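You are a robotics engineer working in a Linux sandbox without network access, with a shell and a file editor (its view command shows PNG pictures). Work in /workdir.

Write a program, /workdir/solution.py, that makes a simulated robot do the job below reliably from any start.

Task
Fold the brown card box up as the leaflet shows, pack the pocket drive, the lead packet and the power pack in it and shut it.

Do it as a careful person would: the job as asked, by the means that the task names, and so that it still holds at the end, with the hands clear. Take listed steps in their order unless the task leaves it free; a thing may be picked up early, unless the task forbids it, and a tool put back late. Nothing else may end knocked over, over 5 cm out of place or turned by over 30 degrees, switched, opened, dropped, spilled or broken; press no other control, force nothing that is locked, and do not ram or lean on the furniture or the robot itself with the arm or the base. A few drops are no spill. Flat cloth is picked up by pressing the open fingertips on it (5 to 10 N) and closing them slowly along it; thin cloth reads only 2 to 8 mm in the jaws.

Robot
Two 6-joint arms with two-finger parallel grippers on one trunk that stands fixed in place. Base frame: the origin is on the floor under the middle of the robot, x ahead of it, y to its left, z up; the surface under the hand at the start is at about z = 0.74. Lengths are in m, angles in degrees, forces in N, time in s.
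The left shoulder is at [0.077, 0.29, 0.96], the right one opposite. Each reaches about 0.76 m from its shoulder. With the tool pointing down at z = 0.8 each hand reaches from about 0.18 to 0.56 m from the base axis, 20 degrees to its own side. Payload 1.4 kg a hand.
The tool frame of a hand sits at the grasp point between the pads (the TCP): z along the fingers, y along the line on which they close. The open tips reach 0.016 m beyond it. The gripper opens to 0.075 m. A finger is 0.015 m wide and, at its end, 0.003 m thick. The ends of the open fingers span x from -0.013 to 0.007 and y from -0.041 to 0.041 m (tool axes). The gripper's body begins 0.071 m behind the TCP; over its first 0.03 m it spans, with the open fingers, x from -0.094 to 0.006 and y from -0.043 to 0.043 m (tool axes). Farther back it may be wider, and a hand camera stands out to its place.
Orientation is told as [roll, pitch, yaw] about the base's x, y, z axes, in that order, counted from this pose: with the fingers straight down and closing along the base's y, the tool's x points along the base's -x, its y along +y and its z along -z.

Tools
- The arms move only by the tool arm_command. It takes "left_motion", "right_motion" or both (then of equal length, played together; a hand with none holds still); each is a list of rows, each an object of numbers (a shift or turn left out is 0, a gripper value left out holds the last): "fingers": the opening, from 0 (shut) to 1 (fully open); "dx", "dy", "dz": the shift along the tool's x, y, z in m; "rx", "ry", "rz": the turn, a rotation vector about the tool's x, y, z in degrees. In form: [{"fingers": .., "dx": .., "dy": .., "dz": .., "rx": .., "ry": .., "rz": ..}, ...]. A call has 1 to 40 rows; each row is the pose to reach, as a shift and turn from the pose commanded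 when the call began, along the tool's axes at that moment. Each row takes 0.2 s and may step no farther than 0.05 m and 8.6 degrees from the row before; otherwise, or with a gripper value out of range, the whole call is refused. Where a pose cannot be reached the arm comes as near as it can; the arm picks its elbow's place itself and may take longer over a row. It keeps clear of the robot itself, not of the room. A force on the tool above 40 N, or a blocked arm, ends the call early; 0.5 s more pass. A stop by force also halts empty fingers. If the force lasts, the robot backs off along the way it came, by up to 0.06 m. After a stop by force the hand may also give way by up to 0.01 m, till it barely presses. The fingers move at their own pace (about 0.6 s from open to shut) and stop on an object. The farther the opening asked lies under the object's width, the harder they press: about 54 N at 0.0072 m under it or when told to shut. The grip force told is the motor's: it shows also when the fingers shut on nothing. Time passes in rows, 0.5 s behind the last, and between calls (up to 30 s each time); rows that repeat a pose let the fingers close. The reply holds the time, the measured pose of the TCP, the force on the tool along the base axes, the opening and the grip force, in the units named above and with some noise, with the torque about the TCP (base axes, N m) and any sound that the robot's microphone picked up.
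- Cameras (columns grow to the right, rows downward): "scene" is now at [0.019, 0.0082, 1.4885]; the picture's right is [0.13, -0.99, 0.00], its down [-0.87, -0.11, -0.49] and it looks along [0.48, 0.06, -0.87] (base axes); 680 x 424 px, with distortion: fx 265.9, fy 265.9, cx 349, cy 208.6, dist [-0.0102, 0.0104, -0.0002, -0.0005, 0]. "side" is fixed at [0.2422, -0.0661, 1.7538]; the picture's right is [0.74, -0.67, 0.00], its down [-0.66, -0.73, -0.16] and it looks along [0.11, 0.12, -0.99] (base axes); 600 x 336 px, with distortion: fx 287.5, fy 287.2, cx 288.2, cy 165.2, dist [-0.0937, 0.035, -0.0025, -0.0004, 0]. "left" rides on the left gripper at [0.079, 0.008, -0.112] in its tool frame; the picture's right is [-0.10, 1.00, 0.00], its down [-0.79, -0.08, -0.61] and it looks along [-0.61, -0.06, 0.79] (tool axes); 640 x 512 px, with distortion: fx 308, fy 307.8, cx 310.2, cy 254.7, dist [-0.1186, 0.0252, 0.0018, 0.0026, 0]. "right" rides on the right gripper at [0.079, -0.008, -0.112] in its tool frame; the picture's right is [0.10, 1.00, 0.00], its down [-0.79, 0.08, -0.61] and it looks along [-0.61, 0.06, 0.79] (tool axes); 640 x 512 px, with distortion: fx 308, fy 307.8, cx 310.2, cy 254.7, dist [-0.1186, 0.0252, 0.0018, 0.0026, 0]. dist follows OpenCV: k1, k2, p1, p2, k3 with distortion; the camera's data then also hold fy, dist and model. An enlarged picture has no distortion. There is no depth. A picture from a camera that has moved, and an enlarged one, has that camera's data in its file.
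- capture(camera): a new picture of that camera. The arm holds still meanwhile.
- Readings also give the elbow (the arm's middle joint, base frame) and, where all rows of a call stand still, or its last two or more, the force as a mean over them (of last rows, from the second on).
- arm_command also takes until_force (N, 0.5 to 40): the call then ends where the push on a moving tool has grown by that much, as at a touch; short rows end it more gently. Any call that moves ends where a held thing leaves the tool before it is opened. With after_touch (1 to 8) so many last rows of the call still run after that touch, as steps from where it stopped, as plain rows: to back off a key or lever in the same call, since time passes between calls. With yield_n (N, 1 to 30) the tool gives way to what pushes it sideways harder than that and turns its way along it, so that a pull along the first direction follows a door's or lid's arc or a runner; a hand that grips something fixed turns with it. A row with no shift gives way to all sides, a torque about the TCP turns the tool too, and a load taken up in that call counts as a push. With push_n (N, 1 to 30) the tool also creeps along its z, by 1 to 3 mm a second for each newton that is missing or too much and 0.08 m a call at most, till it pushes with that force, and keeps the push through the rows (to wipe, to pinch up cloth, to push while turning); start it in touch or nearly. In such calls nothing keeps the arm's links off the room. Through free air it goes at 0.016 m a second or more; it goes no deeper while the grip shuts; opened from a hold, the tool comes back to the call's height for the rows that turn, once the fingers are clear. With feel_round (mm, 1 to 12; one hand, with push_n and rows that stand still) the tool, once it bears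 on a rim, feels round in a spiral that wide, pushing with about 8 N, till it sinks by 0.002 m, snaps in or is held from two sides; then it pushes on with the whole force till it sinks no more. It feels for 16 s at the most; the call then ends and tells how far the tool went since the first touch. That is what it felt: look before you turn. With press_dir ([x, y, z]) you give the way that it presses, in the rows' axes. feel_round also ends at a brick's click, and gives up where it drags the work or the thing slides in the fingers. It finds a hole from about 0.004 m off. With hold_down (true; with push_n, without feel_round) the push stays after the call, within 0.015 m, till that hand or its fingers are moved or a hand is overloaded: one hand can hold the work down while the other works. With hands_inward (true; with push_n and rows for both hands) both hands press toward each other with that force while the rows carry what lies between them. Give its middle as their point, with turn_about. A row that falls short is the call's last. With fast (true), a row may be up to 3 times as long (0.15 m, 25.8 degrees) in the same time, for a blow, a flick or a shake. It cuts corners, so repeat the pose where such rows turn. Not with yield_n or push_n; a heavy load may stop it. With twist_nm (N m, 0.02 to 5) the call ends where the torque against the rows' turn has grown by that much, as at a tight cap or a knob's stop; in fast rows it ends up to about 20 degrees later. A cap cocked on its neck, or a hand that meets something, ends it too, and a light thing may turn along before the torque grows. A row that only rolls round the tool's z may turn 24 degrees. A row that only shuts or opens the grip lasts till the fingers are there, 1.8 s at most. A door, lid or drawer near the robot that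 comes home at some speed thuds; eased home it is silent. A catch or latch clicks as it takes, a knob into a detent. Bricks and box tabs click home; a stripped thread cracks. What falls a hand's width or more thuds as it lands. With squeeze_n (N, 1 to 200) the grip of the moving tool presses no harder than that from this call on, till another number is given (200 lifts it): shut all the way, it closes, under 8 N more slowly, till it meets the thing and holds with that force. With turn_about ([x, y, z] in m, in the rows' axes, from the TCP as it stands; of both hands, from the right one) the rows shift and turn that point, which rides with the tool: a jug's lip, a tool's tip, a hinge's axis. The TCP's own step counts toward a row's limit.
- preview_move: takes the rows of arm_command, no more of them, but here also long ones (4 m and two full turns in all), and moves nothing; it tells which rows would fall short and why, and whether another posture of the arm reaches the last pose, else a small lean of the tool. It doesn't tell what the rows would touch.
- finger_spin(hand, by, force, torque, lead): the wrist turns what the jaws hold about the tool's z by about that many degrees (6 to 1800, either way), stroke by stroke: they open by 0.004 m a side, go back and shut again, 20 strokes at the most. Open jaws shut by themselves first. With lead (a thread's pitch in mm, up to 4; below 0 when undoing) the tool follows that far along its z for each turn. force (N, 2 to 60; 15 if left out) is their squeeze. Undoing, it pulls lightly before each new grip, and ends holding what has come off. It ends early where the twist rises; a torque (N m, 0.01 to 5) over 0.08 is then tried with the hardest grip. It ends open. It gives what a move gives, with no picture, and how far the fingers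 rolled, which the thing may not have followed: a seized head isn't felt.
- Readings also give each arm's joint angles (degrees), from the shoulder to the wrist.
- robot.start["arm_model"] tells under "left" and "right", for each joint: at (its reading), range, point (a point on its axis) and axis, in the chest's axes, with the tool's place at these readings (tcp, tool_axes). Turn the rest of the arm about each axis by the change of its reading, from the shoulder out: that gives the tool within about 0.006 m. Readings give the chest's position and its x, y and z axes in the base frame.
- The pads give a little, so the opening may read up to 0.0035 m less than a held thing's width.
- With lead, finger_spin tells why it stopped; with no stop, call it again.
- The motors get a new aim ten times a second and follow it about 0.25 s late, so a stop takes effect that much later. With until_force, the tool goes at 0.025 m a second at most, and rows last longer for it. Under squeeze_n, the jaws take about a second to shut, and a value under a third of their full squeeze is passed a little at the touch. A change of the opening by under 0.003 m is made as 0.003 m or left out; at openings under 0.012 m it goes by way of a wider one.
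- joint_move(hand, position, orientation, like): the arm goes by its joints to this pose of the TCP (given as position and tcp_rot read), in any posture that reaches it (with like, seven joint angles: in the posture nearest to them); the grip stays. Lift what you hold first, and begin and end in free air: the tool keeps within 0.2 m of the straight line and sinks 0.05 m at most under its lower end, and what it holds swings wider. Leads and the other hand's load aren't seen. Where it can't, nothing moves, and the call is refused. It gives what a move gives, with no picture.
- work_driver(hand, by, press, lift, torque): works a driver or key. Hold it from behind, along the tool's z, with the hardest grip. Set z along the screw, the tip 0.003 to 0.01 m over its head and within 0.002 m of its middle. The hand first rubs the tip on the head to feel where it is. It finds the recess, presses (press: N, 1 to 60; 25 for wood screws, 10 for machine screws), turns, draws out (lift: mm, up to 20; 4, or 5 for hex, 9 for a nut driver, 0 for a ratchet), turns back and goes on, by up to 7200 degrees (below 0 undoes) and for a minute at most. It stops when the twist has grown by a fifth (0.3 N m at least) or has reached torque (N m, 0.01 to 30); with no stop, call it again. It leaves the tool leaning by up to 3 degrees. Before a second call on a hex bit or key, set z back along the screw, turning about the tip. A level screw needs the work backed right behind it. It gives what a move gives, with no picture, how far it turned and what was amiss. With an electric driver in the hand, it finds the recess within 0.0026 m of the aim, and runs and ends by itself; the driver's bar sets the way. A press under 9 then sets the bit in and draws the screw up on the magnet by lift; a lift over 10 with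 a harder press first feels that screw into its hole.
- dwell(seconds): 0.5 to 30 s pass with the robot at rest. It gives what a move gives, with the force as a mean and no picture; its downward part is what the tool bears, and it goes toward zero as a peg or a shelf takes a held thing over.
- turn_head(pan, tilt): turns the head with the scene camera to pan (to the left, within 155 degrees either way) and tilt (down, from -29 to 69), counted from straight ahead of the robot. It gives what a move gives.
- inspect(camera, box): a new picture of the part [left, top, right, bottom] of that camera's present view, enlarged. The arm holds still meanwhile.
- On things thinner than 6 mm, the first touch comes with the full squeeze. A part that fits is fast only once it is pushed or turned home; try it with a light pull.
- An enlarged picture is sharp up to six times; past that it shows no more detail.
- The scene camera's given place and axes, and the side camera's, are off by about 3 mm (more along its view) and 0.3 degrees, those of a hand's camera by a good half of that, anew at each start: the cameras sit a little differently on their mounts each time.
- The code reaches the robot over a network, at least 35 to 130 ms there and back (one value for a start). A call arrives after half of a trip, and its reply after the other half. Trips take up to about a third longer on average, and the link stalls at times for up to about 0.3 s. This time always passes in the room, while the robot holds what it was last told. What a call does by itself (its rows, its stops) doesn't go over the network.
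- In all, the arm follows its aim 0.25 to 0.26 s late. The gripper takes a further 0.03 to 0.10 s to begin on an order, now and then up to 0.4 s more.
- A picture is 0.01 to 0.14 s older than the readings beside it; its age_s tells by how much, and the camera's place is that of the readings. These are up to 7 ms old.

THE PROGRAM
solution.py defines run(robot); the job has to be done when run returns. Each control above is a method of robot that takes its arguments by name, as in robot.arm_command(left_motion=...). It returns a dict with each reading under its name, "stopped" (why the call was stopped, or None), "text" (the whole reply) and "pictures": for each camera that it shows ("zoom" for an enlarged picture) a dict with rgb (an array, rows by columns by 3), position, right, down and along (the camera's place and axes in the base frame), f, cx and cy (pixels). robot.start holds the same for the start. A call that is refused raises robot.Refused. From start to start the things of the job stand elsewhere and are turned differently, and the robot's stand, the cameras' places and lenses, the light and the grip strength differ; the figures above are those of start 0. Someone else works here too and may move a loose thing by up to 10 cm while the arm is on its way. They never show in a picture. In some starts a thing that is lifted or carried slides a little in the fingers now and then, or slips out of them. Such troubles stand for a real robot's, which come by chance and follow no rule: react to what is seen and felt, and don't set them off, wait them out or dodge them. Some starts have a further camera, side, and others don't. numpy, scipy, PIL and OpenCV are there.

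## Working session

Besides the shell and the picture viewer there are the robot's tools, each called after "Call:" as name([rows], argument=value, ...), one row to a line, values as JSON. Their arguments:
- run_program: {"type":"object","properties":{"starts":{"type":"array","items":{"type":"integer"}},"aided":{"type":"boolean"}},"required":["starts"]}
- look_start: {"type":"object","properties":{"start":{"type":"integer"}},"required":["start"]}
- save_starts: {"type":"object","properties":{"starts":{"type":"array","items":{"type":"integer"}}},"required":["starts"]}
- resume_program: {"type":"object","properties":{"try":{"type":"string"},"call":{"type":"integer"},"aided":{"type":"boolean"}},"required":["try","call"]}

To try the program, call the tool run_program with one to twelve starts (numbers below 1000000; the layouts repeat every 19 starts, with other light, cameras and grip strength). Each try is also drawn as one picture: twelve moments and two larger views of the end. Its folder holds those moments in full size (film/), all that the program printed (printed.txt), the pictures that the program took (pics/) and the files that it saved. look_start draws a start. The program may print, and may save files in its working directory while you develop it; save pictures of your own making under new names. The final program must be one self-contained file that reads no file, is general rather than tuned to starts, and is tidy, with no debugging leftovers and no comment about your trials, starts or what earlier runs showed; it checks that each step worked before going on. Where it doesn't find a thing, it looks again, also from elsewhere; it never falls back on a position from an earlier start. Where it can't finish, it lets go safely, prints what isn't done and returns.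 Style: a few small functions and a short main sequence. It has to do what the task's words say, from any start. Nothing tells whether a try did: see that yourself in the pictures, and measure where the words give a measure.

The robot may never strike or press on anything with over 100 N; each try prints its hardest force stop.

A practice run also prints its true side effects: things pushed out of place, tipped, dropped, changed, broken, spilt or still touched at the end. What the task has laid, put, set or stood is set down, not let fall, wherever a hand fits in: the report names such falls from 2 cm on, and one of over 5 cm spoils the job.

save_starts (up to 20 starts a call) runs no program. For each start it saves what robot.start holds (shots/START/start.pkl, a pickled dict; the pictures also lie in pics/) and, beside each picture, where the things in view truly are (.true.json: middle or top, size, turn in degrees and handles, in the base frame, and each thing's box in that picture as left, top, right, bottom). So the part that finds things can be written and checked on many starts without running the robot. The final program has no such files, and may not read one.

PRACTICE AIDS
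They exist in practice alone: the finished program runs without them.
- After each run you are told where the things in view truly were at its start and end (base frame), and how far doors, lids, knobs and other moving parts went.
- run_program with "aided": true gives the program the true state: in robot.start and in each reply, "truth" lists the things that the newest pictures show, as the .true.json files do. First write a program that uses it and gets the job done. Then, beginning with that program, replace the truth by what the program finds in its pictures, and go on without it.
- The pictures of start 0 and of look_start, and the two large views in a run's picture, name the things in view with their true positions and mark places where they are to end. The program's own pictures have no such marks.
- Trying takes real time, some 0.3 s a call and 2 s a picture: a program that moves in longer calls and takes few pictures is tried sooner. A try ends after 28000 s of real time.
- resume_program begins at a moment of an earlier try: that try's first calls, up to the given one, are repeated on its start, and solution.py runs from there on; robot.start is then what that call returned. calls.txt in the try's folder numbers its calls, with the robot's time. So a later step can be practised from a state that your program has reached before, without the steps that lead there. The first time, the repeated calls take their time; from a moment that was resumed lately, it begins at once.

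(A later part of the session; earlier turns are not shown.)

```bash
cd /workdir; cat dev/src/00*.py dev/src/10*.py dev/src/20*.py 2>/dev/null
```

```text
"""Fold the flat card box, pack three things in it and shut it.

Lengths are in m and angles in degrees unless noted; a pose is a 4 x 4 matrix. The box frame
has its origin under the middle of the box's floor: x toward the lid, y to the left, z up.
"""
import itertools

import cv2
import numpy as np
from scipy.spatial import ConvexHull
from scipy.spatial.transform import Rotation

TABLE = 0.74
CARD = 0.0026
HANDS = ('left', 'right')
SIGN = {'left': 1, 'right': -1}
OTHER = {'left': 'right', 'right': 'left'}
X, Y, Z = np.eye(3)
DOWN = np.diag([-1.0, 1.0, -1.0])
TIP = np.array([0.001, 0.0, 0.016])
MAX_OPENING = 0.075


class Setback(Exception):
    """A step could not be planned or did not work."""


# ---------------------------------------------------------------- geometry

def unit(v):
    return np.asarray(v, float) / np.linalg.norm(v, axis=-1, keepdims=True)


def turn(axis, degrees):
    """Rotation matrices about an axis."""
    return Rotation.from_rotvec(np.multiply.outer(degrees, unit(axis)), degrees=True).as_matrix()


def pose(rotation=np.eye(3), place=(0, 0, 0), point=(0, 0, 0)):
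    """Poses with that rotation whose own `point` lies at `place`."""
    origin = np.asarray(place, float) - (rotation @ np.asarray(point, float)[..., None])[..., 0]
    result = np.zeros(origin.shape[:-1] + (4, 4))
    result[..., :3, :3], result[..., :3, 3], result[..., 3, 3] = rotation, origin, 1
    return result


def flat_pose(x, y, yaw, z=TABLE):
    return pose(turn(Z, yaw), (x, y, z))


def yaw_of(frame):
    return np.degrees(np.arctan2(frame[1, 0], frame[0, 0]))


def carry(frame, points):
    """Points of a frame, seen from outside it."""
    points = np.asarray(points, float)
    if points.ndim == 1:
        return frame[..., :3, :3] @ points + frame[..., :3, 3]
    return points @ np.swapaxes(frame[..., :3, :3], -1, -2) + frame[..., None, :3, 3]


def shifted(frame, shift):
    return pose(place=shift) @ frame


def twist(six):
    """The pose given by a shift and a rotation vector in radians."""
    return pose(cv2.Rodrigues(np.array(six[3:], float))[0], six[:3])


def mismatch(a, b):
    """Shift and rotation vector (radians) from pose b to pose a."""
    return np.r_[a[:3, 3] - b[:3, 3], Rotation.from_matrix(a[:3, :3] @ b[:3, :3].T).as_rotvec()]


inv = np.linalg.inv


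# ---------------------------------------------------------------- the card blank

def blank_panels():
    """Each panel's parent, a point and the axis of its crease, and its outline when flat."""
    def mirrored(outline):
        return [(x, -y) for x, y in outline[::-1]]

    def whole(half):
        return half + mirrored(half)

    panels = {
        'floor': (None, (0, 0), X, whole([(-74, 96.7), (74, 96.7)])),
        'front wall': ('floor', (-74, 0), Y, whole([(-117, 98.2), (-74, 98.2)])),
        'wall top': ('front wall', (-116.5, 0), Y, whole([(-124, 93.6), (-117, 93.8)])),
        'inner wall': ('wall top', (-123.8, 0), Y, whole(
            [(-164.5, 36), (-167.5, 38), (-167.5, 69), (-164.5, 71), (-164.5, 91), (-124, 93.6)])),
        'back wall': ('floor', (74, 0), -Y, whole([(74, 96.6), (117.2, 96.6)])),
        'lid': ('back wall', (116.5, 0), -Y, whole([(117.2, 93), (254.6, 93)])),
        'flap': ('lid', (253.7, 0), -Y, whole([(254, 86.4), (289.4, 75.6)]))}
    outlines = {
        'side': [(-70.6, 96.7), (-71.4, 99.8), (-71.4, 139.4), (71.4, 139.4), (71.4, 99.8), (70.6, 96.7)],
        'front ear': [(-70.6, 99.8), (-126.2, 99.8), (-126.2, 127.8), (-106, 137.8), (-70.6, 137.8)],
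        'back ear': [(70.6, 99.8), (70.6, 137.8), (101.6, 137.8), (121.4, 127.5), (121.4, 99.8)],
        'wing': [(123.5, 92), (125.5, 100), (131.5, 108), (143, 116.5), (161.5, 126.6), (234.7, 126.6),
                 (247.5, 92)]}
    for hand, s in SIGN.items():
        for part, parent, point, axis in (('side', 'floor', (0, 96.7 * s), X * s),
                                          ('front ear', f'{hand} side', (-70.6, 0), Y),
                                          ('back ear', f'{hand} side', (70.6, 0), -Y),
                                          ('wing', 'lid', (0, 92 * s), X * s)):
            outline = outlines[part] if s > 0 else mirrored(outlines[part])
            panels[f'{hand} {part}'] = parent, point, axis, outline
    return {name: (parent, np.r_[np.array(point) / 1000, CARD / 2], axis, np.array(outline) / 1000)
            for name, (parent, point, axis, outline) in panels.items()}


PANELS = blank_panels()
CREASES = list(PANELS)[1:]


def flat_box(place):
    """The state of a box holds its floor's pose and each crease's angle."""
    return {'floor': place, **dict.fromkeys(CREASES, 0.0)}


def hinge(crease, angle):
    _, point, axis, _ = PANELS[crease]
    return pose(cv2.Rodrigues(axis * np.radians(angle))[0], point, point)


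def panel_frames(box):
    """For each panel, the pose that takes its flat outline to where it is."""
    frames = {'floor': box['floor']}
    for name in CREASES:
        frames[name] = frames[PANELS[name][0]] @ hinge(name, box[name])
    return frames


def panel_block(name, frame):
    """The block around a panel: its pose and half size."""
    low, high = PANELS[name][3].min(0), PANELS[name][3].max(0)
    return frame @ pose(place=np.r_[(low + high) / 2, CARD / 2]), np.r_[(high - low) / 2, CARD / 2]


def panel_blocks(box):
    return {name: panel_block(name, frame) for name, frame in panel_frames(box).items()}


def between(low, high):
    """The block between two corners."""
    return pose(place=np.add(low, high) / 2), np.subtract(high, low) / 2


def block_corners(blocks):
    signs = np.array(list(itertools.product((1, -1), repeat=3)))
    return np.array([carry(frame, signs * half) for frame, half in blocks])


def card_corners(box):
    return block_corners(panel_blocks(box).values())


def block_distance(points, block):
    frame, half = block
    beyond = np.abs((points - frame[:3, 3]) @ frame[:3, :3]) - half
    return np.linalg.norm(np.maximum(beyond, 0), axis=-1) + np.minimum(beyond.max(-1), 0)


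# ---------------------------------------------------------------- the arms

JOINTS = [0, 1, 3, 4, 5, 6]
STIFFNESS = np.array([280.0, 420.0, 330.0, 14.0, 13.0, 10.0])  # N m per radian


def hand_balls(opening):
    """Balls (x, y, z, radius) that cover the hand, in the tool frame; the fingers come first."""
    finger = []
    for z, back, thick in ((13, -6, 3), (7, -12, 4), (0, -18, 6), (-7, -24, 8), (-15, -31, 11),
                           (-25, -44, 16), (-37, -64, 23), (-50, -94, 25)):
        radius = max(thick / 2, 2.5)
        for x in np.linspace(back + radius, 6 - radius, int((6 - back) / (2 * radius)) + 1):
            finger += [(x, s * (opening * 500 + thick / 2), z, radius) for s in (1, -1)]
    rail = [(x, y, -68, 15) for x in (-81, -56, -31, -7) for y in (-32, -11, 11, 32)]
    motor = [(-44, 0, z, 31) for z in (-105, -135, -165)] + [(-80, 0, -92, 18)]
    camera = [(x, 0, -120, 11) for x in (0, 20, 40, 60)] + [(85, 0, -118, 21)]
    return np.array(finger + rail + motor + camera) / 1000


FINGER_BALLS = len(hand_balls(0)) - 25


class Arm:
    """One arm's kinematics (radians), with a fitted model of how the tool lies off its readings."""
    # Expected sizes of the joint offsets, the camera's mount error, the stand's error and the sag.
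    SPREAD = np.r_[0.02, 0.02, 0.02, 0.06, 0.02, 0.03, [0.0015] * 3, [0.003] * 3, [0.012] * 3, [0.012] * 3,
                   0.003, 0.003, 0.008, 0.015]

    def __init__(self, model, chest, mount):
        self.mount = mount
        self.given = np.radians(model['at'])[JOINTS]
        self.limits = np.radians(model['range'])[JOINTS]
        self.points = np.array(model['point'])[JOINTS] + chest
        self.axes = unit(np.array(model['axis'])[JOINTS])
        self.tool = pose(Rotation.from_matrix(np.array(model['tool_axes']).T).as_matrix(), model['tcp'] + chest)
        self.errors = np.zeros(len(self.SPREAD))
        self.straight, self.pivots, axes = self.forward(np.zeros(6))
        self.mirror = np.sign(axes[0][2])

    def forward(self, joints):
        """The tool's pose as read, and each joint's point and axis."""
        rotation, shift, points, axes = np.eye(3), np.zeros(3), np.empty((6, 3)), np.empty((6, 3))
        for i in range(6):
            points[i], axes[i] = rotation @ self.points[i] + shift, rotation @ self.axes[i]
            rotation = rotation @ cv2.Rodrigues(self.axes[i] * (joints[i] - self.given[i]))[0]
            shift = points[i] - rotation @ self.points[i]
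        return pose(rotation, shift) @ self.tool, points, axes

    def true_pose(self, joints, errors=None):
        errors = self.errors if errors is None else errors
        tool, points, axes = self.forward(joints)
        middles = np.array([(points[1] + points[2]) / 2, (points[2] + points[3]) / 2, points[4],
                            carry(tool, (-0.044, 0, -0.09))])
        weights = np.array([14.0, 10.0, 9.0, 9.0])
        bent = joints + errors[:6]
        for j in range(1, 5):
            lever = weights[j - 1:] @ (middles[j - 1:] - points[j])
            bent[j] += errors[17 + j] * (lever[0] * axes[j][1] - lever[1] * axes[j][0])
        stand = pose(place=points[0]) @ twist(errors[12:18]) @ pose(place=-points[0])
        return stand @ self.forward(bent)[0]

    def camera(self, joints, errors=None):
        errors = self.errors if errors is None else errors
        return self.true_pose(joints, errors) @ self.mount @ twist(errors[6:12])

    def calibrate(self, samples):
        """Fit the errors to pairs of joint readings and camera poses; return each pair's misfit."""
        weight, ahead = np.array([1, 1, 1, 0.2, 0.2, 0.2]) / 0.0006, pose(place=0.2 * Z)

        def residual(errors):
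            return np.r_[np.ravel([mismatch(self.camera(joints, errors) @ ahead, camera @ ahead) * weight
                                   for joints, camera in samples]), errors / self.SPREAD]

        for _ in range(3):
            now = residual(self.errors)
            slope = np.array([residual(self.errors + step) - now for step in np.eye(len(self.errors)) * 1e-5])
            self.errors = self.errors - np.linalg.lstsq(slope.T / 1e-5, now, rcond=None)[0]
        return np.linalg.norm(residual(self.errors)[:6 * len(samples)].reshape(-1, 6), axis=1) * 0.0006

    def inverse(self, tools):
        """Joints for any number of read poses, their degrees of slack, and balls over the links."""
        base, shoulder, elbow, wrist, pan, roll = self.pivots
        cross = np.array([roll[0], pan[1], pan[2]])
        motion = tools @ inv(self.straight)
        centre = carry(motion, cross)
        swing = np.arctan2(centre[..., 1] - base[1], centre[..., 0] - base[0])
        out = np.stack([np.cos(swing), np.sin(swing), 0 * swing], -1)
        local = np.stack([out, np.cross(Z, out), 0 * out + Z], -2) @ motion[..., :3, :3]
        pitch = np.arctan2(self.mirror * local[..., 0, 1], self.mirror * local[..., 2, 1])
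        ahead = np.sin(pitch)[..., None] * out + np.cos(pitch)[..., None] * Z
        across = np.cos(pitch)[..., None] * out - np.sin(pitch)[..., None] * Z
        at_wrist = centre - ahead * (cross - wrist)[2] - across * (cross - wrist)[0]
        at_shoulder = base + out * (shoulder - base)[0] + Z * (shoulder - base)[2]
        span = at_wrist - at_shoulder
        upper, fore = np.hypot(*(elbow - shoulder)[::2]), np.hypot(*(wrist - elbow)[::2])
        cosine = ((span ** 2).sum(-1) - upper ** 2 - fore ** 2) / (2 * upper * fore)
        bend = np.arccos(np.clip(cosine, -1, 1))
        lift = np.arctan2((span * out).sum(-1), span[..., 2]) - np.arctan2(fore * np.sin(bend),
                                                                         upper + fore * np.cos(bend))
        first = lift - np.arctan2(*(elbow - shoulder)[::2])
        both = lift + bend - np.arctan2(*(wrist - elbow)[::2])
        joints = np.stack([self.mirror * swing, first, both - first, (pitch - both + np.pi) % (2 * np.pi) - np.pi,
                           np.arccos(np.clip(local[..., 1, 1], -1, 1)),
                           np.arctan2(self.mirror * local[..., 1, 0], -self.mirror * local[..., 1, 2])], -1)
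        slack = np.minimum(joints - self.limits[:, 0], self.limits[:, 1] - joints).min(-1)
        at_elbow = at_shoulder + upper * (np.sin(lift)[..., None] * out + np.cos(lift)[..., None] * Z)
        links = [centre - across * 0.04, at_wrist] + [at_wrist + (at_elbow - at_wrist) * s for s in (0.2, 0.45, 0.7, 1)]
        links = np.stack(links, -2)
        return joints, np.degrees(np.minimum(slack, bend / 2 - 0.1)), np.concatenate([links, 0 * links[..., :1] + 0.046], -1)

    def joints_for(self, tool, force=None, point=TIP):
        """The joints to command so that the tool truly has that pose and pushes with that force."""
        guess = tool
        for _ in range(4):
            joints = self.inverse(guess)[0]
            guess = guess @ inv(self.true_pose(joints)) @ tool
        if force is not None:
            joints = joints + self.levers(joints, point) @ force / STIFFNESS
        return np.clip(joints, self.limits[:, 0] + 0.01, self.limits[:, 1] - 0.01)

    def levers(self, joints, point):
        tool, points, axes = self.forward(joints)
        return np.cross(axes, carry(tool, point) - points)

    def balls(self, tools, opening):
        """Slack of the joints and balls over hand and forearm, for any number of true poses."""
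        _, slack, links = self.inverse(tools)
        hand = hand_balls(opening)
        centres = carry(tools, hand[:, :3])
        return slack, np.concatenate([np.concatenate([centres, 0 * centres[..., :1] + hand[:, 3:]], -1), links], -2)
```

```bash
cd /workdir; cat dev/src/30*.py dev/src/60*.py
```

```text
def given_camera(picture):
    axes = np.transpose([picture['right'], picture['down'], picture['along']])
    return pose(Rotation.from_matrix(axes).as_matrix(), picture['position'])


class Rig:
    """The robot, moved along lists of joint positions, and what is known of the table."""

    def __init__(self, robot):
        self.robot, self.reading = robot, robot.start
        chest = np.array(robot.start['chest position'])
        self.lenses = robot.start['pictures']
        self.head = given_camera(self.lenses['scene'])
        self.arms = {hand: Arm(robot.start['arm_model'][hand], chest,
                               inv(self.read_tool(hand)) @ given_camera(self.lenses[hand])) for hand in HANDS}
        self.aim = {hand: self.joints(hand) for hand in HANDS}
        self.opening = {hand: robot.start[f'{hand}_width'] for hand in HANDS}
        self.queue = {hand: [] for hand in HANDS}
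        self.box, self.mat, self.things, self.clicks = None, None, {}, 0
        self.fixtures = {'table': between((-1, -1, 0), (2, 1, TABLE)),
                         'plate': between((-0.2, -0.4, 0.81), (0.17, 0.4, 0.86)),
                         **{hand: between((0, 0.3 * s - 0.06, 0.86), (0.12, 0.3 * s + 0.06, 1)) for hand, s in SIGN.items()}}

    @property
    def place(self):
        return self.box['floor']

    def read_tool(self, hand):
        rotation = Rotation.from_euler('xyz', self.reading[f'{hand}_tcp_rot'], degrees=True).as_matrix()
        return pose(rotation @ DOWN, self.reading[f'{hand}_position'])

    def joints(self, hand):
        return self.arms[hand].inverse(self.read_tool(hand))[0]

    def tool(self, hand):
        return self.arms[hand].true_pose(self.joints(hand))

    def note(self, reply):
        self.clicks += 'click' in reply['text']
        return reply

    def wait(self, seconds):
        self.reading = self.note(self.robot.dwell(seconds=seconds))

    def jump(self, hand, joints):
        """Go through free air to these joints; the robot's own aim is then known exactly."""
        tool = self.arms[hand].forward(joints)[0]
        angles = Rotation.from_matrix(tool[:3, :3] @ DOWN).as_euler('xyz', degrees=True)
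        self.reading = self.note(self.robot.joint_move(hand=hand, position=tool[:3, 3].tolist(), orientation=angles.tolist()))
        self.aim[hand] = joints

    def add(self, hand, tools, step=0.01, opening=None, force=None, point=TIP):
        """Queue rows of `step` through true poses, each with an opening and a force at `point`."""
        arm, rows, tools = self.arms[hand], self.queue[hand], np.reshape(tools, (-1, 4, 4))
        joints, width = rows[-1] if rows else (self.aim[hand], self.opening[hand])
        widths = np.broadcast_to(width if opening is None else opening, len(tools))
        forces = np.broadcast_to(0 * Z if force is None else force, (len(tools), 3))
        for tool, goal_width, push in zip(tools, widths, forces):
            goal, count, excess = arm.joints_for(tool, push, point), 0, 2
            while excess > 1:
                count = max(count + 1, int(np.ceil(count * excess)))
                between = [arm.forward(q)[0] for q in np.linspace(joints, goal, count + 1)]
                moves = np.array([mismatch(a, b) for a, b in zip(between[1:], between)])
                excess = max(np.linalg.norm(moves[:, :3], axis=1).max() / step,
                             np.degrees(np.linalg.norm(moves[:, 3:], axis=1).max()) / min(8.3, step * 600))
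            rows += zip(np.linspace(joints, goal, count + 1)[1:], np.linspace(width, goal_width, count + 1)[1:])
            joints, width = goal, goal_width

    def stay(self, hand, count, opening=None):
        joints, width = self.queue[hand][-1] if self.queue[hand] else (self.aim[hand], self.opening[hand])
        self.queue[hand] += [(joints, width if opening is None else opening)] * count

    def align(self):
        """Let the hand with fewer rows queued wait for the other."""
        for hand in HANDS:
            self.stay(hand, len(self.queue[OTHER[hand]]) - len(self.queue[hand]))

    def play(self, **options):
        """Carry out the queued rows of both hands together."""
        movers = [hand for hand in HANDS if self.queue[hand]]
        self.align()
        queue, self.queue = self.queue, {hand: [] for hand in HANDS}
        for first in range(0, len(queue['left']), 40):
            for hand in movers:
                start = inv(self.arms[hand].forward(self.aim[hand])[0])
                rows = options[f'{hand}_motion'] = []
                for self.aim[hand], self.opening[hand] in queue[hand][first:first + 40]:
                    move = mismatch(start @ self.arms[hand].forward(self.aim[hand])[0], np.eye(4))
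                    values = [*move[:3], *np.degrees(move[3:]), min(self.opening[hand] / MAX_OPENING, 1)]
                    rows.append(dict(zip(('dx', 'dy', 'dz', 'rx', 'ry', 'rz', 'fingers'), map(float, values))))
            self.reading = self.note(self.robot.arm_command(**options))
            if self.reading['stopped'] or any(key.startswith(('left hand', 'right hand')) for key in self.reading):
                self.aim.update({hand: self.joints(hand) for hand in movers})
                raise Setback(f"a hand was stopped: {self.reading['stopped'] or 'out of reach'}")

    def bound_for(self, hand):
        """The true poses that a hand's queued rows lead through."""
        return np.array([self.tool(hand)] + [self.arms[hand].true_pose(joints) for joints, _ in self.queue[hand]])


# ---------------------------------------------------------------- planning

def orientations(most=65):
    """A grid of tool rotations that point downward, and for each the direction up to the wrist."""
    leans = [(a, b, 0) for a in range(-70, 71, 10) for b in range(-70, 71, 10) if np.hypot(a, b) <= most]
    tilts = Rotation.from_rotvec(leans, degrees=True).as_matrix()
    grid = (tilts[:, None] @ turn(Z, np.arange(-160.0, 161, 20)) @ DOWN).reshape(-1, 3, 3)
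    return grid, -grid[:, :, 2]


def degrees_between(a, b):
    return np.degrees(np.arccos(np.clip(unit(a) @ unit(b), -1, 1)))


MARGIN = np.r_[np.clip(0.002 - (hand_balls(0)[:, 2] - TIP[2]) * 0.16, 0, 0.02), [0.025] * 6]


def obstacles(rig, box):
    return {**rig.fixtures, **rig.things, **(panel_blocks(box) if box else {})}


def crowding(balls, blocks, touch=(), others=None):
    """How far the balls reach into their margin round the obstacles: 0 is clear, 1 is touching."""
    centres, radii = balls[..., :3], balls[..., 3]
    worst = np.zeros(radii.shape)
    for name, block in blocks.items():
        depth = 1 - (block_distance(centres, block) - radii) / MARGIN
        if name in touch:
            depth[..., :FINGER_BALLS] = 0
        elif name == 'table' or name in PANELS and abs(block[0][2, 3] - TABLE) < CARD:
            depth[..., :FINGER_BALLS] -= 0.003 / MARGIN[:FINGER_BALLS]
        worst = np.maximum(worst, depth)
    if others is not None:
        near = worst.max(-1) < 1
        squares = (centres[near] ** 2).sum(-1)[..., None] + (others[:, :3] ** 2).sum(-1) - 2 * centres[near] @ others[:, :3].T
        gaps = (np.sqrt(np.abs(squares, dtype=np.float32)) - others[:, 3].astype(np.float32)).min(-1) - radii[near]
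        worst[near] = np.maximum(worst[near], 1 - gaps / 0.03)
    return worst.max(-1)


def ranked(rig, hand, paths, taste, opening, states=None, touch=(), others=None):
    """Yield the numbers and costs of clear paths (candidates x steps of poses), the cheapest first."""
    arm, steps = rig.arms[hand], paths.shape[1]
    numbers = np.flatnonzero(np.isfinite(taste))
    joints, slack, _ = arm.inverse(paths[numbers])
    fit = (slack.min(1) > 4) & (np.abs(np.diff(joints, axis=1)).max((1, 2), initial=0) < 1.5)
    cost = (np.asarray(taste)[numbers] + 3 * np.maximum(14 - slack.min(1), 0)
            + 2 * np.maximum(np.degrees(joints[..., 2]).max(1) - 150, 0))
    order = np.argsort(np.where(fit, cost, np.inf))[:fit.sum()]
    numbers, cost = numbers[order], np.r_[cost[order], [np.inf] * 41]
    scenes, waiting = [obstacles(rig, state) for state in states or [rig.box] * steps], []
    for first in range(0, len(numbers), 40):
        batch = np.arange(first, min(first + 40, len(numbers)))
        crowd = np.zeros(len(batch))
        for k in sorted(range(steps), key=lambda k: k % 3 != 1):
            if len(batch):
                crowd = np.maximum(crowd, crowding(arm.balls(paths[numbers[batch], k], opening)[1], scenes[k], touch, others))
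                batch, crowd = batch[crowd < 0.85], crowd[crowd < 0.85]
        waiting = sorted(waiting + list(zip(cost[batch] + 100 * crowd ** 2, numbers[batch])))
        while waiting and waiting[0][0] <= cost[first + 40]:
            yield waiting.pop(0)[::-1]


def swept(rig, hand, path, opening):
    """A thinned set of balls over all that an arm passes through on a path."""
    balls = rig.arms[hand].balls(np.reshape(path, (-1, 4, 4)), opening)[1].reshape(-1, 4)
    return balls[np.unique(np.round(balls / (0.016, 0.016, 0.016, 0.01)), axis=0, return_index=True)[1]]


def standing(rig, hand):
    return swept(rig, hand, rig.tool(hand), rig.opening[hand])


def travel(rig, hand, goal, opening=None, touch=()):
    """Queue the clearest of a few routes through free air, after the other hand's rows if need be."""
    arm, start, other = rig.arms[hand], rig.bound_for(hand)[-1], OTHER[hand]
    width, ahead = max(rig.opening[hand], opening or 0), rig.bound_for(other)
    ahead = ahead[min(len(rig.queue[hand]), len(ahead) - 1):]
    routes = []
    for wait, rise, drop in itertools.product((0, 1) if len(ahead) > 1 else (1,), (0, 0.06, 0.13), (0, 0.06, 0.13)):
        stops = [shifted(start, Z * rise), shifted(goal, Z * drop), goal]
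        joints, slack, _ = arm.inverse(np.array([start] + stops))
        if slack[1:3].min() < min(2, slack[0] - 1e-6) and rise + drop:
            continue
        way = np.concatenate([np.linspace(a, b, n + 2)[1:-1] for a, b, n in zip(joints, joints[1:], (1, 9, 1))])
        balls = arm.balls(np.array([arm.forward(q)[0] for q in way]), width)[1]
        others = swept(rig, other, ahead[-1] if wait else ahead[::-2], MAX_OPENING)
        crowd = crowding(balls, obstacles(rig, rig.box), touch, others).max()
        routes.append((crowd + rise + drop + 0.1 * wait, len(routes), wait, stops[0 if rise else 1:3 if drop else 2]))
        if crowd < 0.05:
            break
    *_, wait, stops = min(routes)
    if wait:
        rig.align()
    rig.add(hand, stops, 0.045, opening)




# ---------------------------------------------------------------- the job

EAR_YAW, FRONT_YAW = 4, 50

def work_place(rig, yaw):
    """A pose for the box, turned by yaw, that keeps it on the mat and off the leaflet."""
    near, far, right, left = rig.mat
    length = card_corners(flat_box(flat_pose(0, 0, yaw)))[..., 0].max()
    x = min(max(0.385, near + 0.12), far - length - 0.02)
    return flat_pose(x, (right + left) / 2, yaw)


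def room_round(rig, name, frame):
    """A thing's distances there from the card as it lies, from its work places and from the other things."""
    half = rig.things[name][1]
    points = carry(frame, list(itertools.product(*(np.linspace(-h, h, 5) for h in half[:2]), [0])))
    groups = [panel_blocks(rig.box).values(),
              [block for yaw in (EAR_YAW, FRONT_YAW) for block in panel_blocks(flat_box(work_place(rig, yaw))).values()],
              [block for other, block in rig.things.items() if other != name]]
    return np.array([min(block_distance(points * (1, 1, 0) + TABLE * Z, block).min() for block in group) for group in groups])


def make_room(rig):
    """Set the things that lie near the card at the mat's edges."""
    near, far, right, left = rig.mat
    wanted = np.array([0.05, 0.055, 0.02])
    for name in list(rig.things) * 2:
        frame = rig.things[name][0]
        hand, edge = ('left', left) if frame[1, 3] > rig.place[1, 3] else ('right', right)
        lack = (wanted - room_round(rig, name, frame)).max()
        goals = []
        for x in np.arange(max(near + 0.06, 0.26), far - 0.08, 0.01):
            goal = flat_pose(x, edge - SIGN[hand] * 0.003, 0)
            room = room_round(rig, name, goal)
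            if room[[0, 2]].min() > 0.012 and max((wanted - room).max(), 0) < lack - 0.008:
                goals.append((max((wanted - room).max(), 0) + 0.02 * abs(x - 0.36 + 0.08 * SIGN[hand]), len(goals), goal))
        if goals:
            move_thing(rig, hand, name, [goal for *_, goal in sorted(goals)[:5]], 0.015)


def ear_edges(ear):
    x, s = np.sign(PANELS[ear][3][0])
    tip = np.abs(PANELS[ear][3][:, 0]).max()
    return [((x * tip, s * 0.111), (x, 0)), ((x * tip, s * 0.117), (x, 0)), ((x * (tip - 0.008), s * 0.132), (x * 0.46, s * 0.89))]


def fold_back_ear(rig, hand):
    ear, s = f'{hand} back ear', SIGN[hand]
    if rig.box[ear] < 10:
        pry(rig, hand, ear, [(0.111, 0.1328 * s)], (0.46, 0.89 * s))
    else:
        fold(rig, hand, ear, ear_edges(ear), bending(rig.box, ear, 160, 20), 2)
    observe(rig, ear)


def fold_front_ear(rig, hand):
    ear, side, s = f'{hand} front ear', f'{hand} side', SIGN[hand]
    if rig.box[side] < 15:
        raise_side(rig, hand, 60, 0.5)
        observe(rig, side)
    else:
        fold(rig, hand, ear, ear_edges(ear), bending(rig.box, ear, 160, 20), 2)
        observe(rig, ear)


def prepare(rig):
    for hand in HANDS:
        rig.jump(hand, rig.arms[hand].joints_for(rest_pose(hand)))
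    find_blank(rig)
    find_mat(rig)
    find_things(rig, THINGS)
    for hand in HANDS:
        calibrate(rig, hand)
    rig.play()


HANDLE = 'left back ear'


def tip_front(rig):
    tip_floor(rig, 'left', HANDLE, [ear_spot(HANDLE)], ('front wall', [(-0.087, -y) for y in (0, 0.025, 0.05)]), 48, 2.5, 3)


def tip_side(rig):
    tip_floor(rig, 'left', HANDLE, [ear_spot(HANDLE)], ('right side', [(x, -0.113) for x in (0, -0.025, 0.025)]), 52, 1.8, 3)


def fold_side(rig):
    edges = [((x, -0.1394), (0, -1)) for x in (0, -0.03, 0.03)]
    fold(rig, 'right', 'right side', edges, bending(rig.box, 'right side', 140, 20), 5.5)


def fold_ear(rig, hand, end):
    ear = f'{hand} {end} ear'
    fold(rig, hand, ear, ear_edges(ear), bending(rig.box, ear, 160, 20), 2)


def crease_top(rig, hand):
    s = SIGN[hand]
    states = through({**rig.box, 'front wall': 0, 'wall top': 12, 'inner wall': 10}, FRONT[1:],
                     (30, 12), (50, 12), (70, 12))
    fold(rig, hand, 'inner wall', [((-0.1675, y * s), (-1, 0)) for y in (0.06, 0.045)], states, 5,
         held=('front wall', [(-0.087, -y * s) for y in (0, 0.025, 0.04)]), touch=FRONT)


def fold_on_lid(rig, hand, panel, angle=160):
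    s = np.sign(PANELS[panel][1][1])
    edges = ([((0.2894, y), (1, 0)) for y in (0, 0.05, -0.05)] + [((0.281, 0.078 * s), (0.29, 0.96 * s)) for s in (1, -1)]
             if panel == 'flap' else [((x, 0.1266 * s), (0, s)) for x in (0.19, 0.22)] + [((0.238, 0.118 * s), (0.94, 0.35 * s))])
    states = bending({**rig.box, 'back wall': 0, 'lid': 0, panel: max(rig.box[panel], 22)}, panel, angle, 20)
    spots = [(0.17, 0), (0.15, 0.04), (0.15, -0.04)] if panel == 'flap' else [(0.185, 0), (0.185, -0.04 * s), (0.15, 0), (0.22, 0)]
    fold(rig, hand, panel, edges, states, 9, held=('lid', spots))


def move_by_ear(rig, hand, goal):
    ear = f'{hand} back ear'
    move_box(rig, hand, ear, [ear_spot(ear)], goal)
    observe(rig)


def keep_at(rig, done, action, *arguments, tries=4):
    """Repeat an action until it has had its effect."""
    for _ in range(tries):
        if done():
            return
        action(rig, *arguments)
    if not done():
        raise Setback(f'{action.__name__} {arguments}')


def fold_ears(rig):
    first = 'left' if yaw_of(rig.place) > 0 else 'right'
    keep_at(rig, lambda: rig.box[f'{first} back ear'] > 75, fold_back_ear, first)
    move_by_ear(rig, first, work_place(rig, EAR_YAW))
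    make_room(rig)
    keep_at(rig, lambda: rig.box[f'{OTHER[first]} back ear'] > 75, fold_back_ear, OTHER[first])
    keep_at(rig, lambda: rig.box['left front ear'] > 75, fold_front_ear, 'left')
    keep_at(rig, lambda: rig.box['right side'] > 15, fold_front_ear, 'right')
    move_by_ear(rig, 'left', work_place(rig, FRONT_YAW))
    keep_at(rig, lambda: rig.box['right front ear'] > 75, fold_front_ear, 'right')
```

```bash
cd /workdir; cat dev/src/50*.py
```

```text
# ---------------------------------------------------------------- handling the card

ABOVE = 0.07
FLEX = 0.0002  # m per N that the fingertips give way unseen by the joints
FRONT = 'front wall', 'wall top', 'inner wall'
PINCH = np.array([0, 0, 0.005])
SKEWS = -20, -10, 0, 10, 20


def TRACE(*a):
    pass


def rest_pose(hand):
    return pose(turn(Z, -SIGN[hand] * 62) @ turn(Y, -33) @ DOWN, (0.3, SIGN[hand] * 0.28, 1.03))


def park(rig, *hands):
    for hand in hands:
        travel(rig, hand, rest_pose(hand))
    rig.play()


def finger_point(opening, side):
    """The end of one finger's pad, in the tool frame."""
    return TIP + np.multiply.outer(side * opening / 2, Y)


def set_on(tools, height, opening=0.0):
    """The poses moved up or down until the fingers' lowest point is at that height."""
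    finger = hand_balls(opening)[:FINGER_BALLS]
    lowest = (carry(tools, finger[:, :3])[..., 2] - finger[:, 3]).min(-1)
    return pose(place=np.multiply.outer(height - lowest, Z)) @ tools


def raised(tools, height=ABOVE):
    return shifted(tools, Z * height)


def bending(box, crease, angle, step=15):
    """States from a crease's present angle on to the given one."""
    return [{**box, crease: a} for a in np.linspace(box[crease], angle, int(abs(angle - box[crease]) / step) + 2)]


def through(box, creases, *stages):
    """States from the present one through stages, each with an angle for every crease named."""
    now = [box[crease] for crease in creases]
    return [box] + [{**box, **dict(zip(creases, np.maximum(now, stage)))} for stage in stages]


def frames_of(panel, states):
    return np.array([panel_frames(state)[panel] for state in states])


def follow(rig, hand, path, forces, points=TIP, openings=None, stride=3):
    """Follow a path against about these forces, learning from the lag how hard to push."""
    arm, extra, last = rig.arms[hand], 0 * Z, len(path) - 1
    points = np.broadcast_to(points, (len(path), 3))
    for k in list(range(len(path))) + [last]:
        force, point = forces[k] + extra, points[k]
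        rig.add(hand, shifted(path[k], force * FLEX), 0.008, None if openings is None else openings[k], force, point)
        if (last - k) % stride == 0:
            rig.play()
            lag = carry(path[k], point) - carry(rig.tool(hand), point) + force * FLEX
            levers = arm.levers(rig.joints(hand), point)
            give = levers.T @ (levers / STIFFNESS[:, None]) + np.eye(3) * 0.0005
            extra = extra + 0.9 * np.linalg.solve(give, lag)
            extra *= min(1, (1.5 + 0.4 * np.linalg.norm(forces[k])) / np.linalg.norm(extra))
            TRACE('push', k, lag * 1e3, force)


def plan_hold(rig, hand, panel, spots, others, states):
    """A pose in which the shut fingers press a panel down at one of the spots, clear of `others`."""
    grid, up = orientations(45)
    frame = panel_frames({**states[0], **dict.fromkeys(('back wall', 'lid'), 0)})[panel]
    tools = np.concatenate([set_on(pose(grid, carry(frame, (*spot, 0)), TIP), TABLE + CARD) for spot in spots])
    taste = np.concatenate([0.5 * degrees_between(up, Z) + 8 * rank for rank in range(len(spots))])
    paths = np.stack([raised(tools), tools, tools], 1)
    best, cost = next(ranked(rig, hand, paths, taste, 0, [states[0], states[0], states[-1]], (panel,), others), (0, np.inf))
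    return tools[best], cost


def holding(hand, panel='floor', x=0.0):
    """The panel and the spots on it where the other hand may hold the box down for this one."""
    return panel, [(x, -SIGN[hand] * y) for y in (0, 0.025, 0.05)]


def choose_with_hold(rig, hand, paths, taste, opening, states, touch, held, others=None):
    """The best path for one hand together with a pose in which the other holds the box down."""
    best, hold, least, tried = None, None, np.inf, []
    for index, cost in ranked(rig, hand, paths, taste, opening, states, touch, others):
        if not held:
            best, least = index, cost
            break
        if cost + 10 > least or len(tried) > 7:
            break
        if all((paths[index, 1, :3, :3] * rotation).sum() < 2.9 for rotation in tried):
            tried.append(paths[index, 1, :3, :3])
            tool, extra = plan_hold(rig, OTHER[hand], *held, swept(rig, hand, paths[index], opening), states)
            if cost + extra < least:
                best, hold, least = index, tool, cost + extra
    if best is None:
        raise Setback(f'the hands have no clear way to the {touch[0]}')
    TRACE('plan', rig, hand, touch[0], least, paths[best], hold)
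    return best, hold


def line_up(rig, hand, start, opening, hold, pressing=True):
    """Bring one hand to the start of its path while the other presses the box down."""
    travel(rig, OTHER[hand], raised(hold), 0)
    travel(rig, hand, start, opening)
    if pressing:
        press(rig, OTHER[hand], hold)


def press(rig, hand, hold, force=22):
    rig.add(hand, raised(hold, 0.008), 0.02)
    rig.add(hand, [raised(hold, 0.001), hold], 0.004, force=[0 * Z, -force * Z])
    rig.stay(OTHER[hand], len(rig.queue[hand]) - len(rig.queue[OTHER[hand]]) - 5)


def lift_off(rig, hand, hold):
    rig.align()
    rig.add(hand, hold, 0.01)
    rig.add(hand, raised(hold), 0.025)


def plan_pry(rig, hand, ear, spots, normal, angle=65):
    """The path on which one pad leans on a flat ear's edge and lifts it by friction."""
    opening, outward = 0.04, rig.place[:3, :3] @ unit((*normal, 0))
    along = np.cross(outward, Z)
    states = [{**rig.box, ear: a} for a in [0] * 3 + list(np.linspace(0, angle, 7))]
    frames = frames_of(ear, states)
    paths, taste, points = [], [], []
    for (rank, spot), side, lean, tilt in itertools.product(enumerate(spots), (1, -1), (15, 8), range(-45, 46, 5)):
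        rotation = turn(along, -lean) @ turn(outward, tilt) @ np.array([side * np.cross(outward, -Z), side * outward, -Z]).T
        corner = 0.005 * np.sign(-rotation[2, 0]) * min(abs(tilt) / 10, 1)
        point = finger_point(opening, side) + X * corner
        edge = carry(frames, (*spot, 0.0))
        edge[:3] += np.outer((0.007, 0.007, 0.005), outward) + np.outer((ABOVE, 0.007, 0), Z)
        paths.append(np.concatenate([pose(rotation, edge, point), [pose(rotation, edge[-1] + outward * 0.025, point)]]))
        taste.append(0.6 * abs(tilt) + 2 * (15 - lean) + 5 * rank)
        points.append(point)
    paths = np.array(paths)
    paths = np.concatenate([paths, raised(paths[:, -1:], 0.04)], 1)
    best, hold = choose_with_hold(rig, hand, paths, np.array(taste), opening, states + [rig.box] * 2, (ear,), holding(hand))
    return paths[best], hold, points[best], frames[:, :3, :3] @ unit((*normal, 0)), frames[:, :3, 2]


def pry(rig, hand, ear, spots, normal, push=7.0, lift=1.5):
    path, hold, point, outward, upward = plan_pry(rig, hand, ear, spots, normal)
    line_up(rig, hand, path[0], 0.04, hold)
    rig.add(hand, path[1], 0.02)
    rig.play()
    rig.add(hand, path[[2, 3, 3]], 0.008, point=point,
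            force=[-3 * Z, -3 * outward[3] - 4 * Z, -push * outward[3] - 4 * Z])
    rig.stay(hand, 2)
    share = np.minimum(np.linspace(0, 2.5, 7)[1:], 1)[:, None]
    rig.add(hand, path[4:10], 0.006, point=point, force=-push * outward[4:] + lift * share * upward[4:])
    rig.stay(hand, 2)
    rig.add(hand, path[10:], 0.02)
    lift_off(rig, OTHER[hand], hold)
    park(rig, hand, OTHER[hand])


def overlap(panel, frame, tools):
    """How far each ball of the shut fingers reaches through a panel from below, and how far from its crease."""
    _, point, axis, outline = PANELS[panel]
    finger, rim = hand_balls(0)[:FINGER_BALLS], ConvexHull(outline).equations
    local, radii = carry(inv(frame) @ tools, finger[:, :3]), finger[:, 3]
    beyond = np.maximum((local[..., :2] @ rim[:, :2].T + rim[:, 2]).max(-1), 0)
    depths = np.where(beyond < radii, local[..., 2] + np.sqrt(np.abs(radii ** 2 - beyond ** 2)), -0.01)
    return depths, np.abs((local - point) @ np.cross(axis, Z))


def under_edge(panel, frame, rotations, edge, outward):
    """Poses with the fingertips hooked under a panel's edge, how steeply they stand to it, and their lever."""
    def hooked(slopes):
        reach = np.outer(np.cos(np.radians(slopes)), outward) + np.outer(np.sin(np.radians(slopes)), Z)
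        tools = pose(rotations, carry(frame, np.r_[edge, 0] - 0.011 * reach), TIP)
        tools[:, 2, 3] = np.maximum(tools[:, 2, 3], set_on(tools, TABLE + 0.0015)[:, 2, 3])
        return tools

    slopes = np.full(len(rotations), 128.0)
    for step in (64, 32, 16, 8, 4):
        slopes -= step * (overlap(panel, frame, hooked(slopes - step))[0].max(-1) < 0.0005)
    tools = hooked(slopes)
    depths, levers = overlap(panel, frame, tools)
    lever = np.where(depths > depths.max(-1, keepdims=True) - 0.002, levers, 1).min(-1)
    return tools, np.where(carry(inv(frame) @ tools, TIP)[:, 2] < 0, slopes, 180), lever


def plan_fold(rig, hand, panel, edges, states, held, touch, steepest):
    """The path on which the shut fingers get under a panel at one of the edges and push it through the states."""
    grid, up = orientations()
    frames, paths, taste, pushes = frames_of(panel, states), [], [], []
    for edge, outward in edges:
        outward = unit((*outward, 0))
        near = (up @ frames[0, :3, :3] @ outward > -0.4) & (rig.arms[hand].inverse(
            pose(grid, carry(frames[0], (*edge, 0)), TIP))[1] > 0)
        steps, slopes, levers = zip(*(under_edge(panel, frame, grid[near], edge, outward) for frame in frames))
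        outside = shifted(steps[0], 0.018 * unit(frames[0, :3, :3] @ (outward - Z) * (1, 1, 0)))
        away = shifted(steps[-1], -0.018 * frames[-1, :3, 2])
        paths.append(np.stack([raised(outside), outside, *steps, away, raised(away)], 1))
        slopes = np.transpose(slopes)
        taste.append(0.3 * degrees_between(up[near], Z) + 0.006 * (slopes ** 2).mean(1)
                     + 2 / np.maximum(np.min(levers, 0), 0.01)
                     + np.where((slopes[:, 0] > steepest) | (slopes[:, 1:].max(1) > 95), np.inf, 0))
        pushes.append(frames[:, :3, 2] - np.clip(slopes / 40 - 1, 0, 1)[..., None] * (frames[:, :3, :3] @ outward))
    paths, states = np.concatenate(paths), states[:1] * 2 + states + states[-1:] * 2
    best, hold = choose_with_hold(rig, hand, paths, np.concatenate(taste) - 45, 0, states, (panel, *touch), held)
    TRACE('levers', [
        (lambda d, l: round(1e3 * np.where(d > d.max() - 0.002, l, 1).min()))(*overlap(panel, frame, tool)) for frame, tool in zip(frames, paths[best, 2:])])
    return paths[best], hold, np.concatenate(pushes)[best]


def fold(rig, hand, panel, edges, states, force, dwell=4, held=None, touch=()):
    """Push a panel through the states, at last with that force, and let the crease set."""
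    sprung = held is not None
    path, hold, pushes = plan_fold(rig, hand, panel, edges, states, held or holding(hand), touch, 60 if sprung else 105)
    line_up(rig, hand, path[0], 0, hold, not sprung)
    rig.add(hand, path[1], 0.02)
    rig.add(hand, path[2], 0.008)
    if sprung:
        rig.align()
        press(rig, OTHER[hand], hold)
        rig.align()
    follow(rig, hand, path[3:-2], pushes[1:] * force * np.linspace(0.4, 1, len(pushes) - 1)[:, None])
    rig.wait(dwell)
    rig.add(hand, path[-2], 0.008)
    rig.add(hand, path[-1], 0.02)
    lift_off(rig, OTHER[hand], hold)
    park(rig, hand, OTHER[hand])


def plan_pinch(rig, hand, panel, spots, states, held=None, swing=0, skews=(0,), touch=(), others=None):
    """The path on which the fingers pinch a panel and take it through the states.

    Where the panel swings round the line of the pinch, the hand follows only a part of that turn."""
    frames, paths, taste = frames_of(panel, states), [], []
    for (rank, spot), flip, skew, slip in itertools.product(enumerate(spots), (90, -90), skews,
                                                            (0.4, 0.6, 0.8) if swing else (0,)):
        turns = np.add.outer(np.arange(0.0, 360, 10), np.linspace(0, -slip * swing, len(states)))
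        rotations = (frames[:, :3, :3] @ turn(PANELS[panel][2], skew)
                     @ turn(Z, turns.ravel()).reshape(*turns.shape, 3, 3) @ turn(X, flip))
        tools = pose(rotations, carry(frames, (*spot, CARD / 2)), PINCH)[rotations[..., 2, 2].max(1) < -0.4]
        backed = tools[:, [0, -1]] @ pose(place=-0.05 * Z)
        paths.append(np.concatenate([backed[:, :1], tools, backed[:, 1:]], 1))
        taste.append(0.5 * degrees_between(-tools[..., :3, 2], Z).mean(1) + abs(skew) + 20 * slip + 5 * rank)
    paths = np.concatenate(paths)
    states = states[:1] + states + states[-1:]
    best, hold = choose_with_hold(rig, hand, paths, np.concatenate(taste), 0.025, states, (panel, *touch), held, others)
    return paths[best], hold


def take_hold(rig, hand, path, squeeze):
    rig.add(hand, path[1], 0.015)
    rig.align()
    rig.stay(hand, 4, 0)
    rig.play(squeeze_n=squeeze)


def let_go(rig, hand, tool):
    rig.add(hand, tool, 0.008)
    rig.stay(hand, 3, 0.025)
    rig.add(hand, tool @ pose(place=-0.05 * Z), 0.02)


def directions(path, point=PINCH):
    return unit(np.gradient(carry(path, point), axis=0))


def ear_spot(ear):
    return np.sign(PANELS[ear][3][0]) * (0.1036, 0.123)


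def raise_side(rig, hand, angle, dwell):
    """Pinch a side's upright back ear and swing the side up by it."""
    side, ear = f'{hand} side', f'{hand} back ear'
    states = bending({**rig.box, ear: 90}, side, angle, 12)
    swing = SIGN[hand] * (rig.box[side] - angle)
    path, hold = plan_pinch(rig, hand, ear, [ear_spot(ear)], states, holding(hand), swing, SKEWS)
    line_up(rig, hand, path[0], 0.025, hold)
    take_hold(rig, hand, path, 10)
    forces = directions(path[1:-1]) * np.linspace(4, 3 + angle / 15, len(states))[:, None]
    follow(rig, hand, path[2:-1], forces[1:], PINCH)
    rig.wait(dwell)
    rig.add(hand, path[-2:-4:-1], 0.008)
    let_go(rig, hand, path[max(len(path) - 5, 1)])
    lift_off(rig, OTHER[hand], hold)
    park(rig, hand, OTHER[hand])


def plan_move(rig, hand, panel, spots, goal, lift=0.0, touch=()):
    change = inv(rig.place) @ goal
    count = int(max(abs(yaw_of(change)) / 15, np.linalg.norm(change[:3, 3]) / 0.03)) + 2
    places = [rig.place @ flat_pose(*change[:2, 3] * s, yaw_of(change) * s, lift) for s in np.linspace(0, 1, count)]
    states = [{**rig.box, 'floor': place} for place in [rig.place, *places, goal]]
    return plan_pinch(rig, hand, panel, spots, states, skews=SKEWS, touch=touch)


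def move_box(rig, hand, panel, spots, goal, lift=0.0, touch=()):
    """Pinch an upright panel and move the whole box by it."""
    path, _ = plan_move(rig, hand, panel, spots, goal, lift, touch)
    travel(rig, hand, path[0], 0.025)
    take_hold(rig, hand, path, 30)
    rig.add(hand, path[2:-1], 0.012)
    rig.stay(hand, 2)
    let_go(rig, hand, path[-2])
    rig.box['floor'] = goal
    park(rig, hand)


def tip_floor(rig, hand, panel, spots, held, angle, force, dwell, touch=()):
    """Bend a flat wall's crease: one hand presses that wall down, the other swings the floor up."""
    wall = held[0]
    states = [{**state, 'floor': rig.place @ hinge(wall, -state[wall])}
              for state in bending({**rig.box, wall: 0}, wall, angle, 10)]
    swing = SIGN[hand] * angle * wall.endswith('side')
    path, hold = plan_pinch(rig, hand, panel, spots, states, held, -swing, SKEWS, touch)
    line_up(rig, hand, path[0], 0.025, hold)
    take_hold(rig, hand, path, 30)
    forces = directions(path[1:-1]) * force * np.linspace(0.4, 1, len(states))[:, None]
    follow(rig, hand, path[2:-1], forces[1:], PINCH)
    rig.wait(dwell)
    half = len(states) // 2 + 1
    rig.add(hand, path[-2:half - 1:-1], 0.012)
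    lift_off(rig, OTHER[hand], hold)
    rig.align()
    rig.add(hand, path[half:0:-1], 0.012)
    let_go(rig, hand, path[1])
    park(rig, hand, OTHER[hand])


def plan_roll(rig, hand):
    """The path on which the far finger rolls the inner wall over while the near one backs the front wall."""
    states = through(rig.box, FRONT, (42, 52, 8), (58, 58, 9), (74, 64, 10), (90, 70, 10), (90, 80, 12), (90, 92, 22),
                     (90, 92, 45), (90, 91, 68), (90, 90, 90))
    rolled = np.array([sum(state[crease] for crease in FRONT) for state in states])
    walls = carry(inv(rig.place) @ frames_of('front wall', states), (-0.1165, 0, 0))[:, 0]
    walls -= np.interp(rolled, (160, 180), (0.008, 0))
    sides, tilts, leans = np.array(list(itertools.product((1, -1), (25, 15), range(-30, 31, 10)))).T
    steps, openings = [], []
    for frame, angle, wall in zip(frames_of('inner wall', states), rolled, walls):
        rotations = (rig.place[:3, :3] @ turn(X, leans) @ turn(Y, -tilts * np.interp(angle, (90, 170, 200, 270), (0.5, 1, 1, 0)))
                     @ turn(Z, -90 * sides) @ DOWN)
        ahead = rotations[:, :, 1] * sides[:, None]
        tools = (under_edge('inner wall', frame, rotations, (-0.1645, 0), -X)[0] if angle < 165
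                 else pose(rotations, carry(frame, (-0.1525, 0, -0.001)), TIP))
        behind = carry(inv(rig.place) @ tools, TIP)[:, 0] - wall
        openings.append(np.maximum(behind / (ahead @ rig.place[:3, 0]) * (angle > 135), 0.013))
        steps.append(shifted(tools, -ahead * openings[-1][:, None] / 2))
    outside = shifted(steps[0], -0.012 * rig.place[:3, 0])
    paths = np.stack([raised(outside, 0.04), outside, *steps[1:], raised(steps[-1])], 1)
    best, _ = choose_with_hold(rig, hand, paths, 0.5 * np.abs(leans) + 25 - tilts, 0.03, states[:1] + states + states[-1:],
                               (*FRONT, 'floor', 'left front ear', 'right front ear'), None)
    openings = np.array(openings)[:, best]
    return paths[best], openings, finger_point(openings, sides[best]), states


def plan_upright(rig, hand, which, box, others):
    """The path on which a hand pinches a side's back ear and presses that side upright by it."""
    side, ear = f'{which} side', f'{which} back ear'
    states = bending({**box, ear: 90}, side, 93, 12)
    return plan_pinch(rig, hand, ear, [ear_spot(ear)], states, None, SIGN[which] * (box[side] - 93), SKEWS,
                      others=others)[0]


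def press_upright(rig, hand, path, force=18):
    travel(rig, hand, path[0], 0.025)
    take_hold(rig, hand, path, 25)
    rig.add(hand, path[2:-1], 0.008, force=np.outer(np.linspace(3, 7, len(path) - 3), -Z), point=PINCH)
    rig.add(hand, shifted(path[-2], -force * FLEX * Z), 0.005, force=-force * Z, point=PINCH)
    rig.play()


def roll_over(rig, hand):
    holder = OTHER[hand]
    path, openings, points, states = plan_roll(rig, hand)
    hold = plan_upright(rig, holder, holder, rig.box, swept(rig, hand, path, 0.03))
    forces = np.array([(3, 0, 0.5), (3.5, 0, -1.5), (3, 0, -3), (2, 0, -5), (1, 0, -7), (0, 0, -8), (0, 0, -7), (0, 0, -5),
                       (0, 0, -3)]) @ rig.place[:3, :3].T
    press_upright(rig, holder, hold)
    TRACE('push', 'held')
    travel(rig, hand, path[0], openings[0])
    rig.add(hand, path[1], 0.012)
    follow(rig, hand, path[2:-1], forces, points[1:], openings[1:], 1)
    rig.stay(hand, 5, 0.004)
    rig.play(squeeze_n=25)
    TRACE('rolled', rig.reading[f'{hand}_width'], rig.clicks)
    rig.stay(hand, 3, 0.025)
    rig.add(hand, path[-1], 0.015)
    rig.align()
    let_go(rig, holder, hold[-2])
    park(rig, hand, holder)


# ---------------------------------------------------------------- handling the things

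def plan_carry(rig, hand, name, goals, lift):
    """Tool poses to take a thing up and to set it down at one of the goals, and its width there."""
    frame, half = rig.things[name]
    paths, taste, widths = [], [], []
    for yaw, pitch in itertools.product(range(0, 360, 90), range(-50, 51, 5)):
        width = 2 * half[0 if yaw % 180 else 1]
        if width < MAX_OPENING - 0.012:
            grasp = set_on(frame @ pose(turn(Z, yaw) @ turn(Y, pitch) @ DOWN, point=(0, 0, 0.008)), TABLE + 0.005)
            for (rank, goal), half_turn in itertools.product(enumerate(goals), (0, 180)):
                drop = goal @ pose(turn(Z, half_turn), Z * half[2]) @ inv(frame) @ grasp
                paths.append([raised(grasp), grasp, raised(grasp, lift), raised(drop, lift), drop, raised(drop)])
                swing = np.degrees(np.linalg.norm(mismatch(drop, grasp)[3:]))
                taste.append(0.8 * abs(pitch) + 0.1 * swing + 3 * rank + 1000 * (width - 2 * half[1]))
                widths.append(width)
    paths, plans = np.array(paths), []
    for width in set(widths):
        choices = ranked(rig, hand, paths, np.where(np.array(widths) == width, taste, np.inf), width + 0.008, touch=(name,))
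        plans += [(cost, width, paths[best]) for best, cost in itertools.islice(choices, 1)]
    if not plans:
        raise Setback(f'the {hand} hand cannot take the {name}')
    return min(plans, key=lambda plan: plan[0])


def move_thing(rig, hand, name, goals, lift):
    _, width, path = plan_carry(rig, hand, name, goals, lift)
    travel(rig, hand, path[0], min(width + 0.025, MAX_OPENING))
    rig.add(hand, path[1], 0.015)
    rig.stay(hand, 5, 0)
    rig.play(squeeze_n=12)
    TRACE('grip', name, width, rig.reading[f'{hand}_width'])
    rig.add(hand, path[2:5], 0.015)
    rig.stay(hand, 2)
    rig.stay(hand, 3, width + 0.008)
    rig.add(hand, path[5], 0.02)
    rig.things[name] = path[4] @ inv(path[1]) @ rig.things[name][0], rig.things[name][1]
    park(rig, hand)
```

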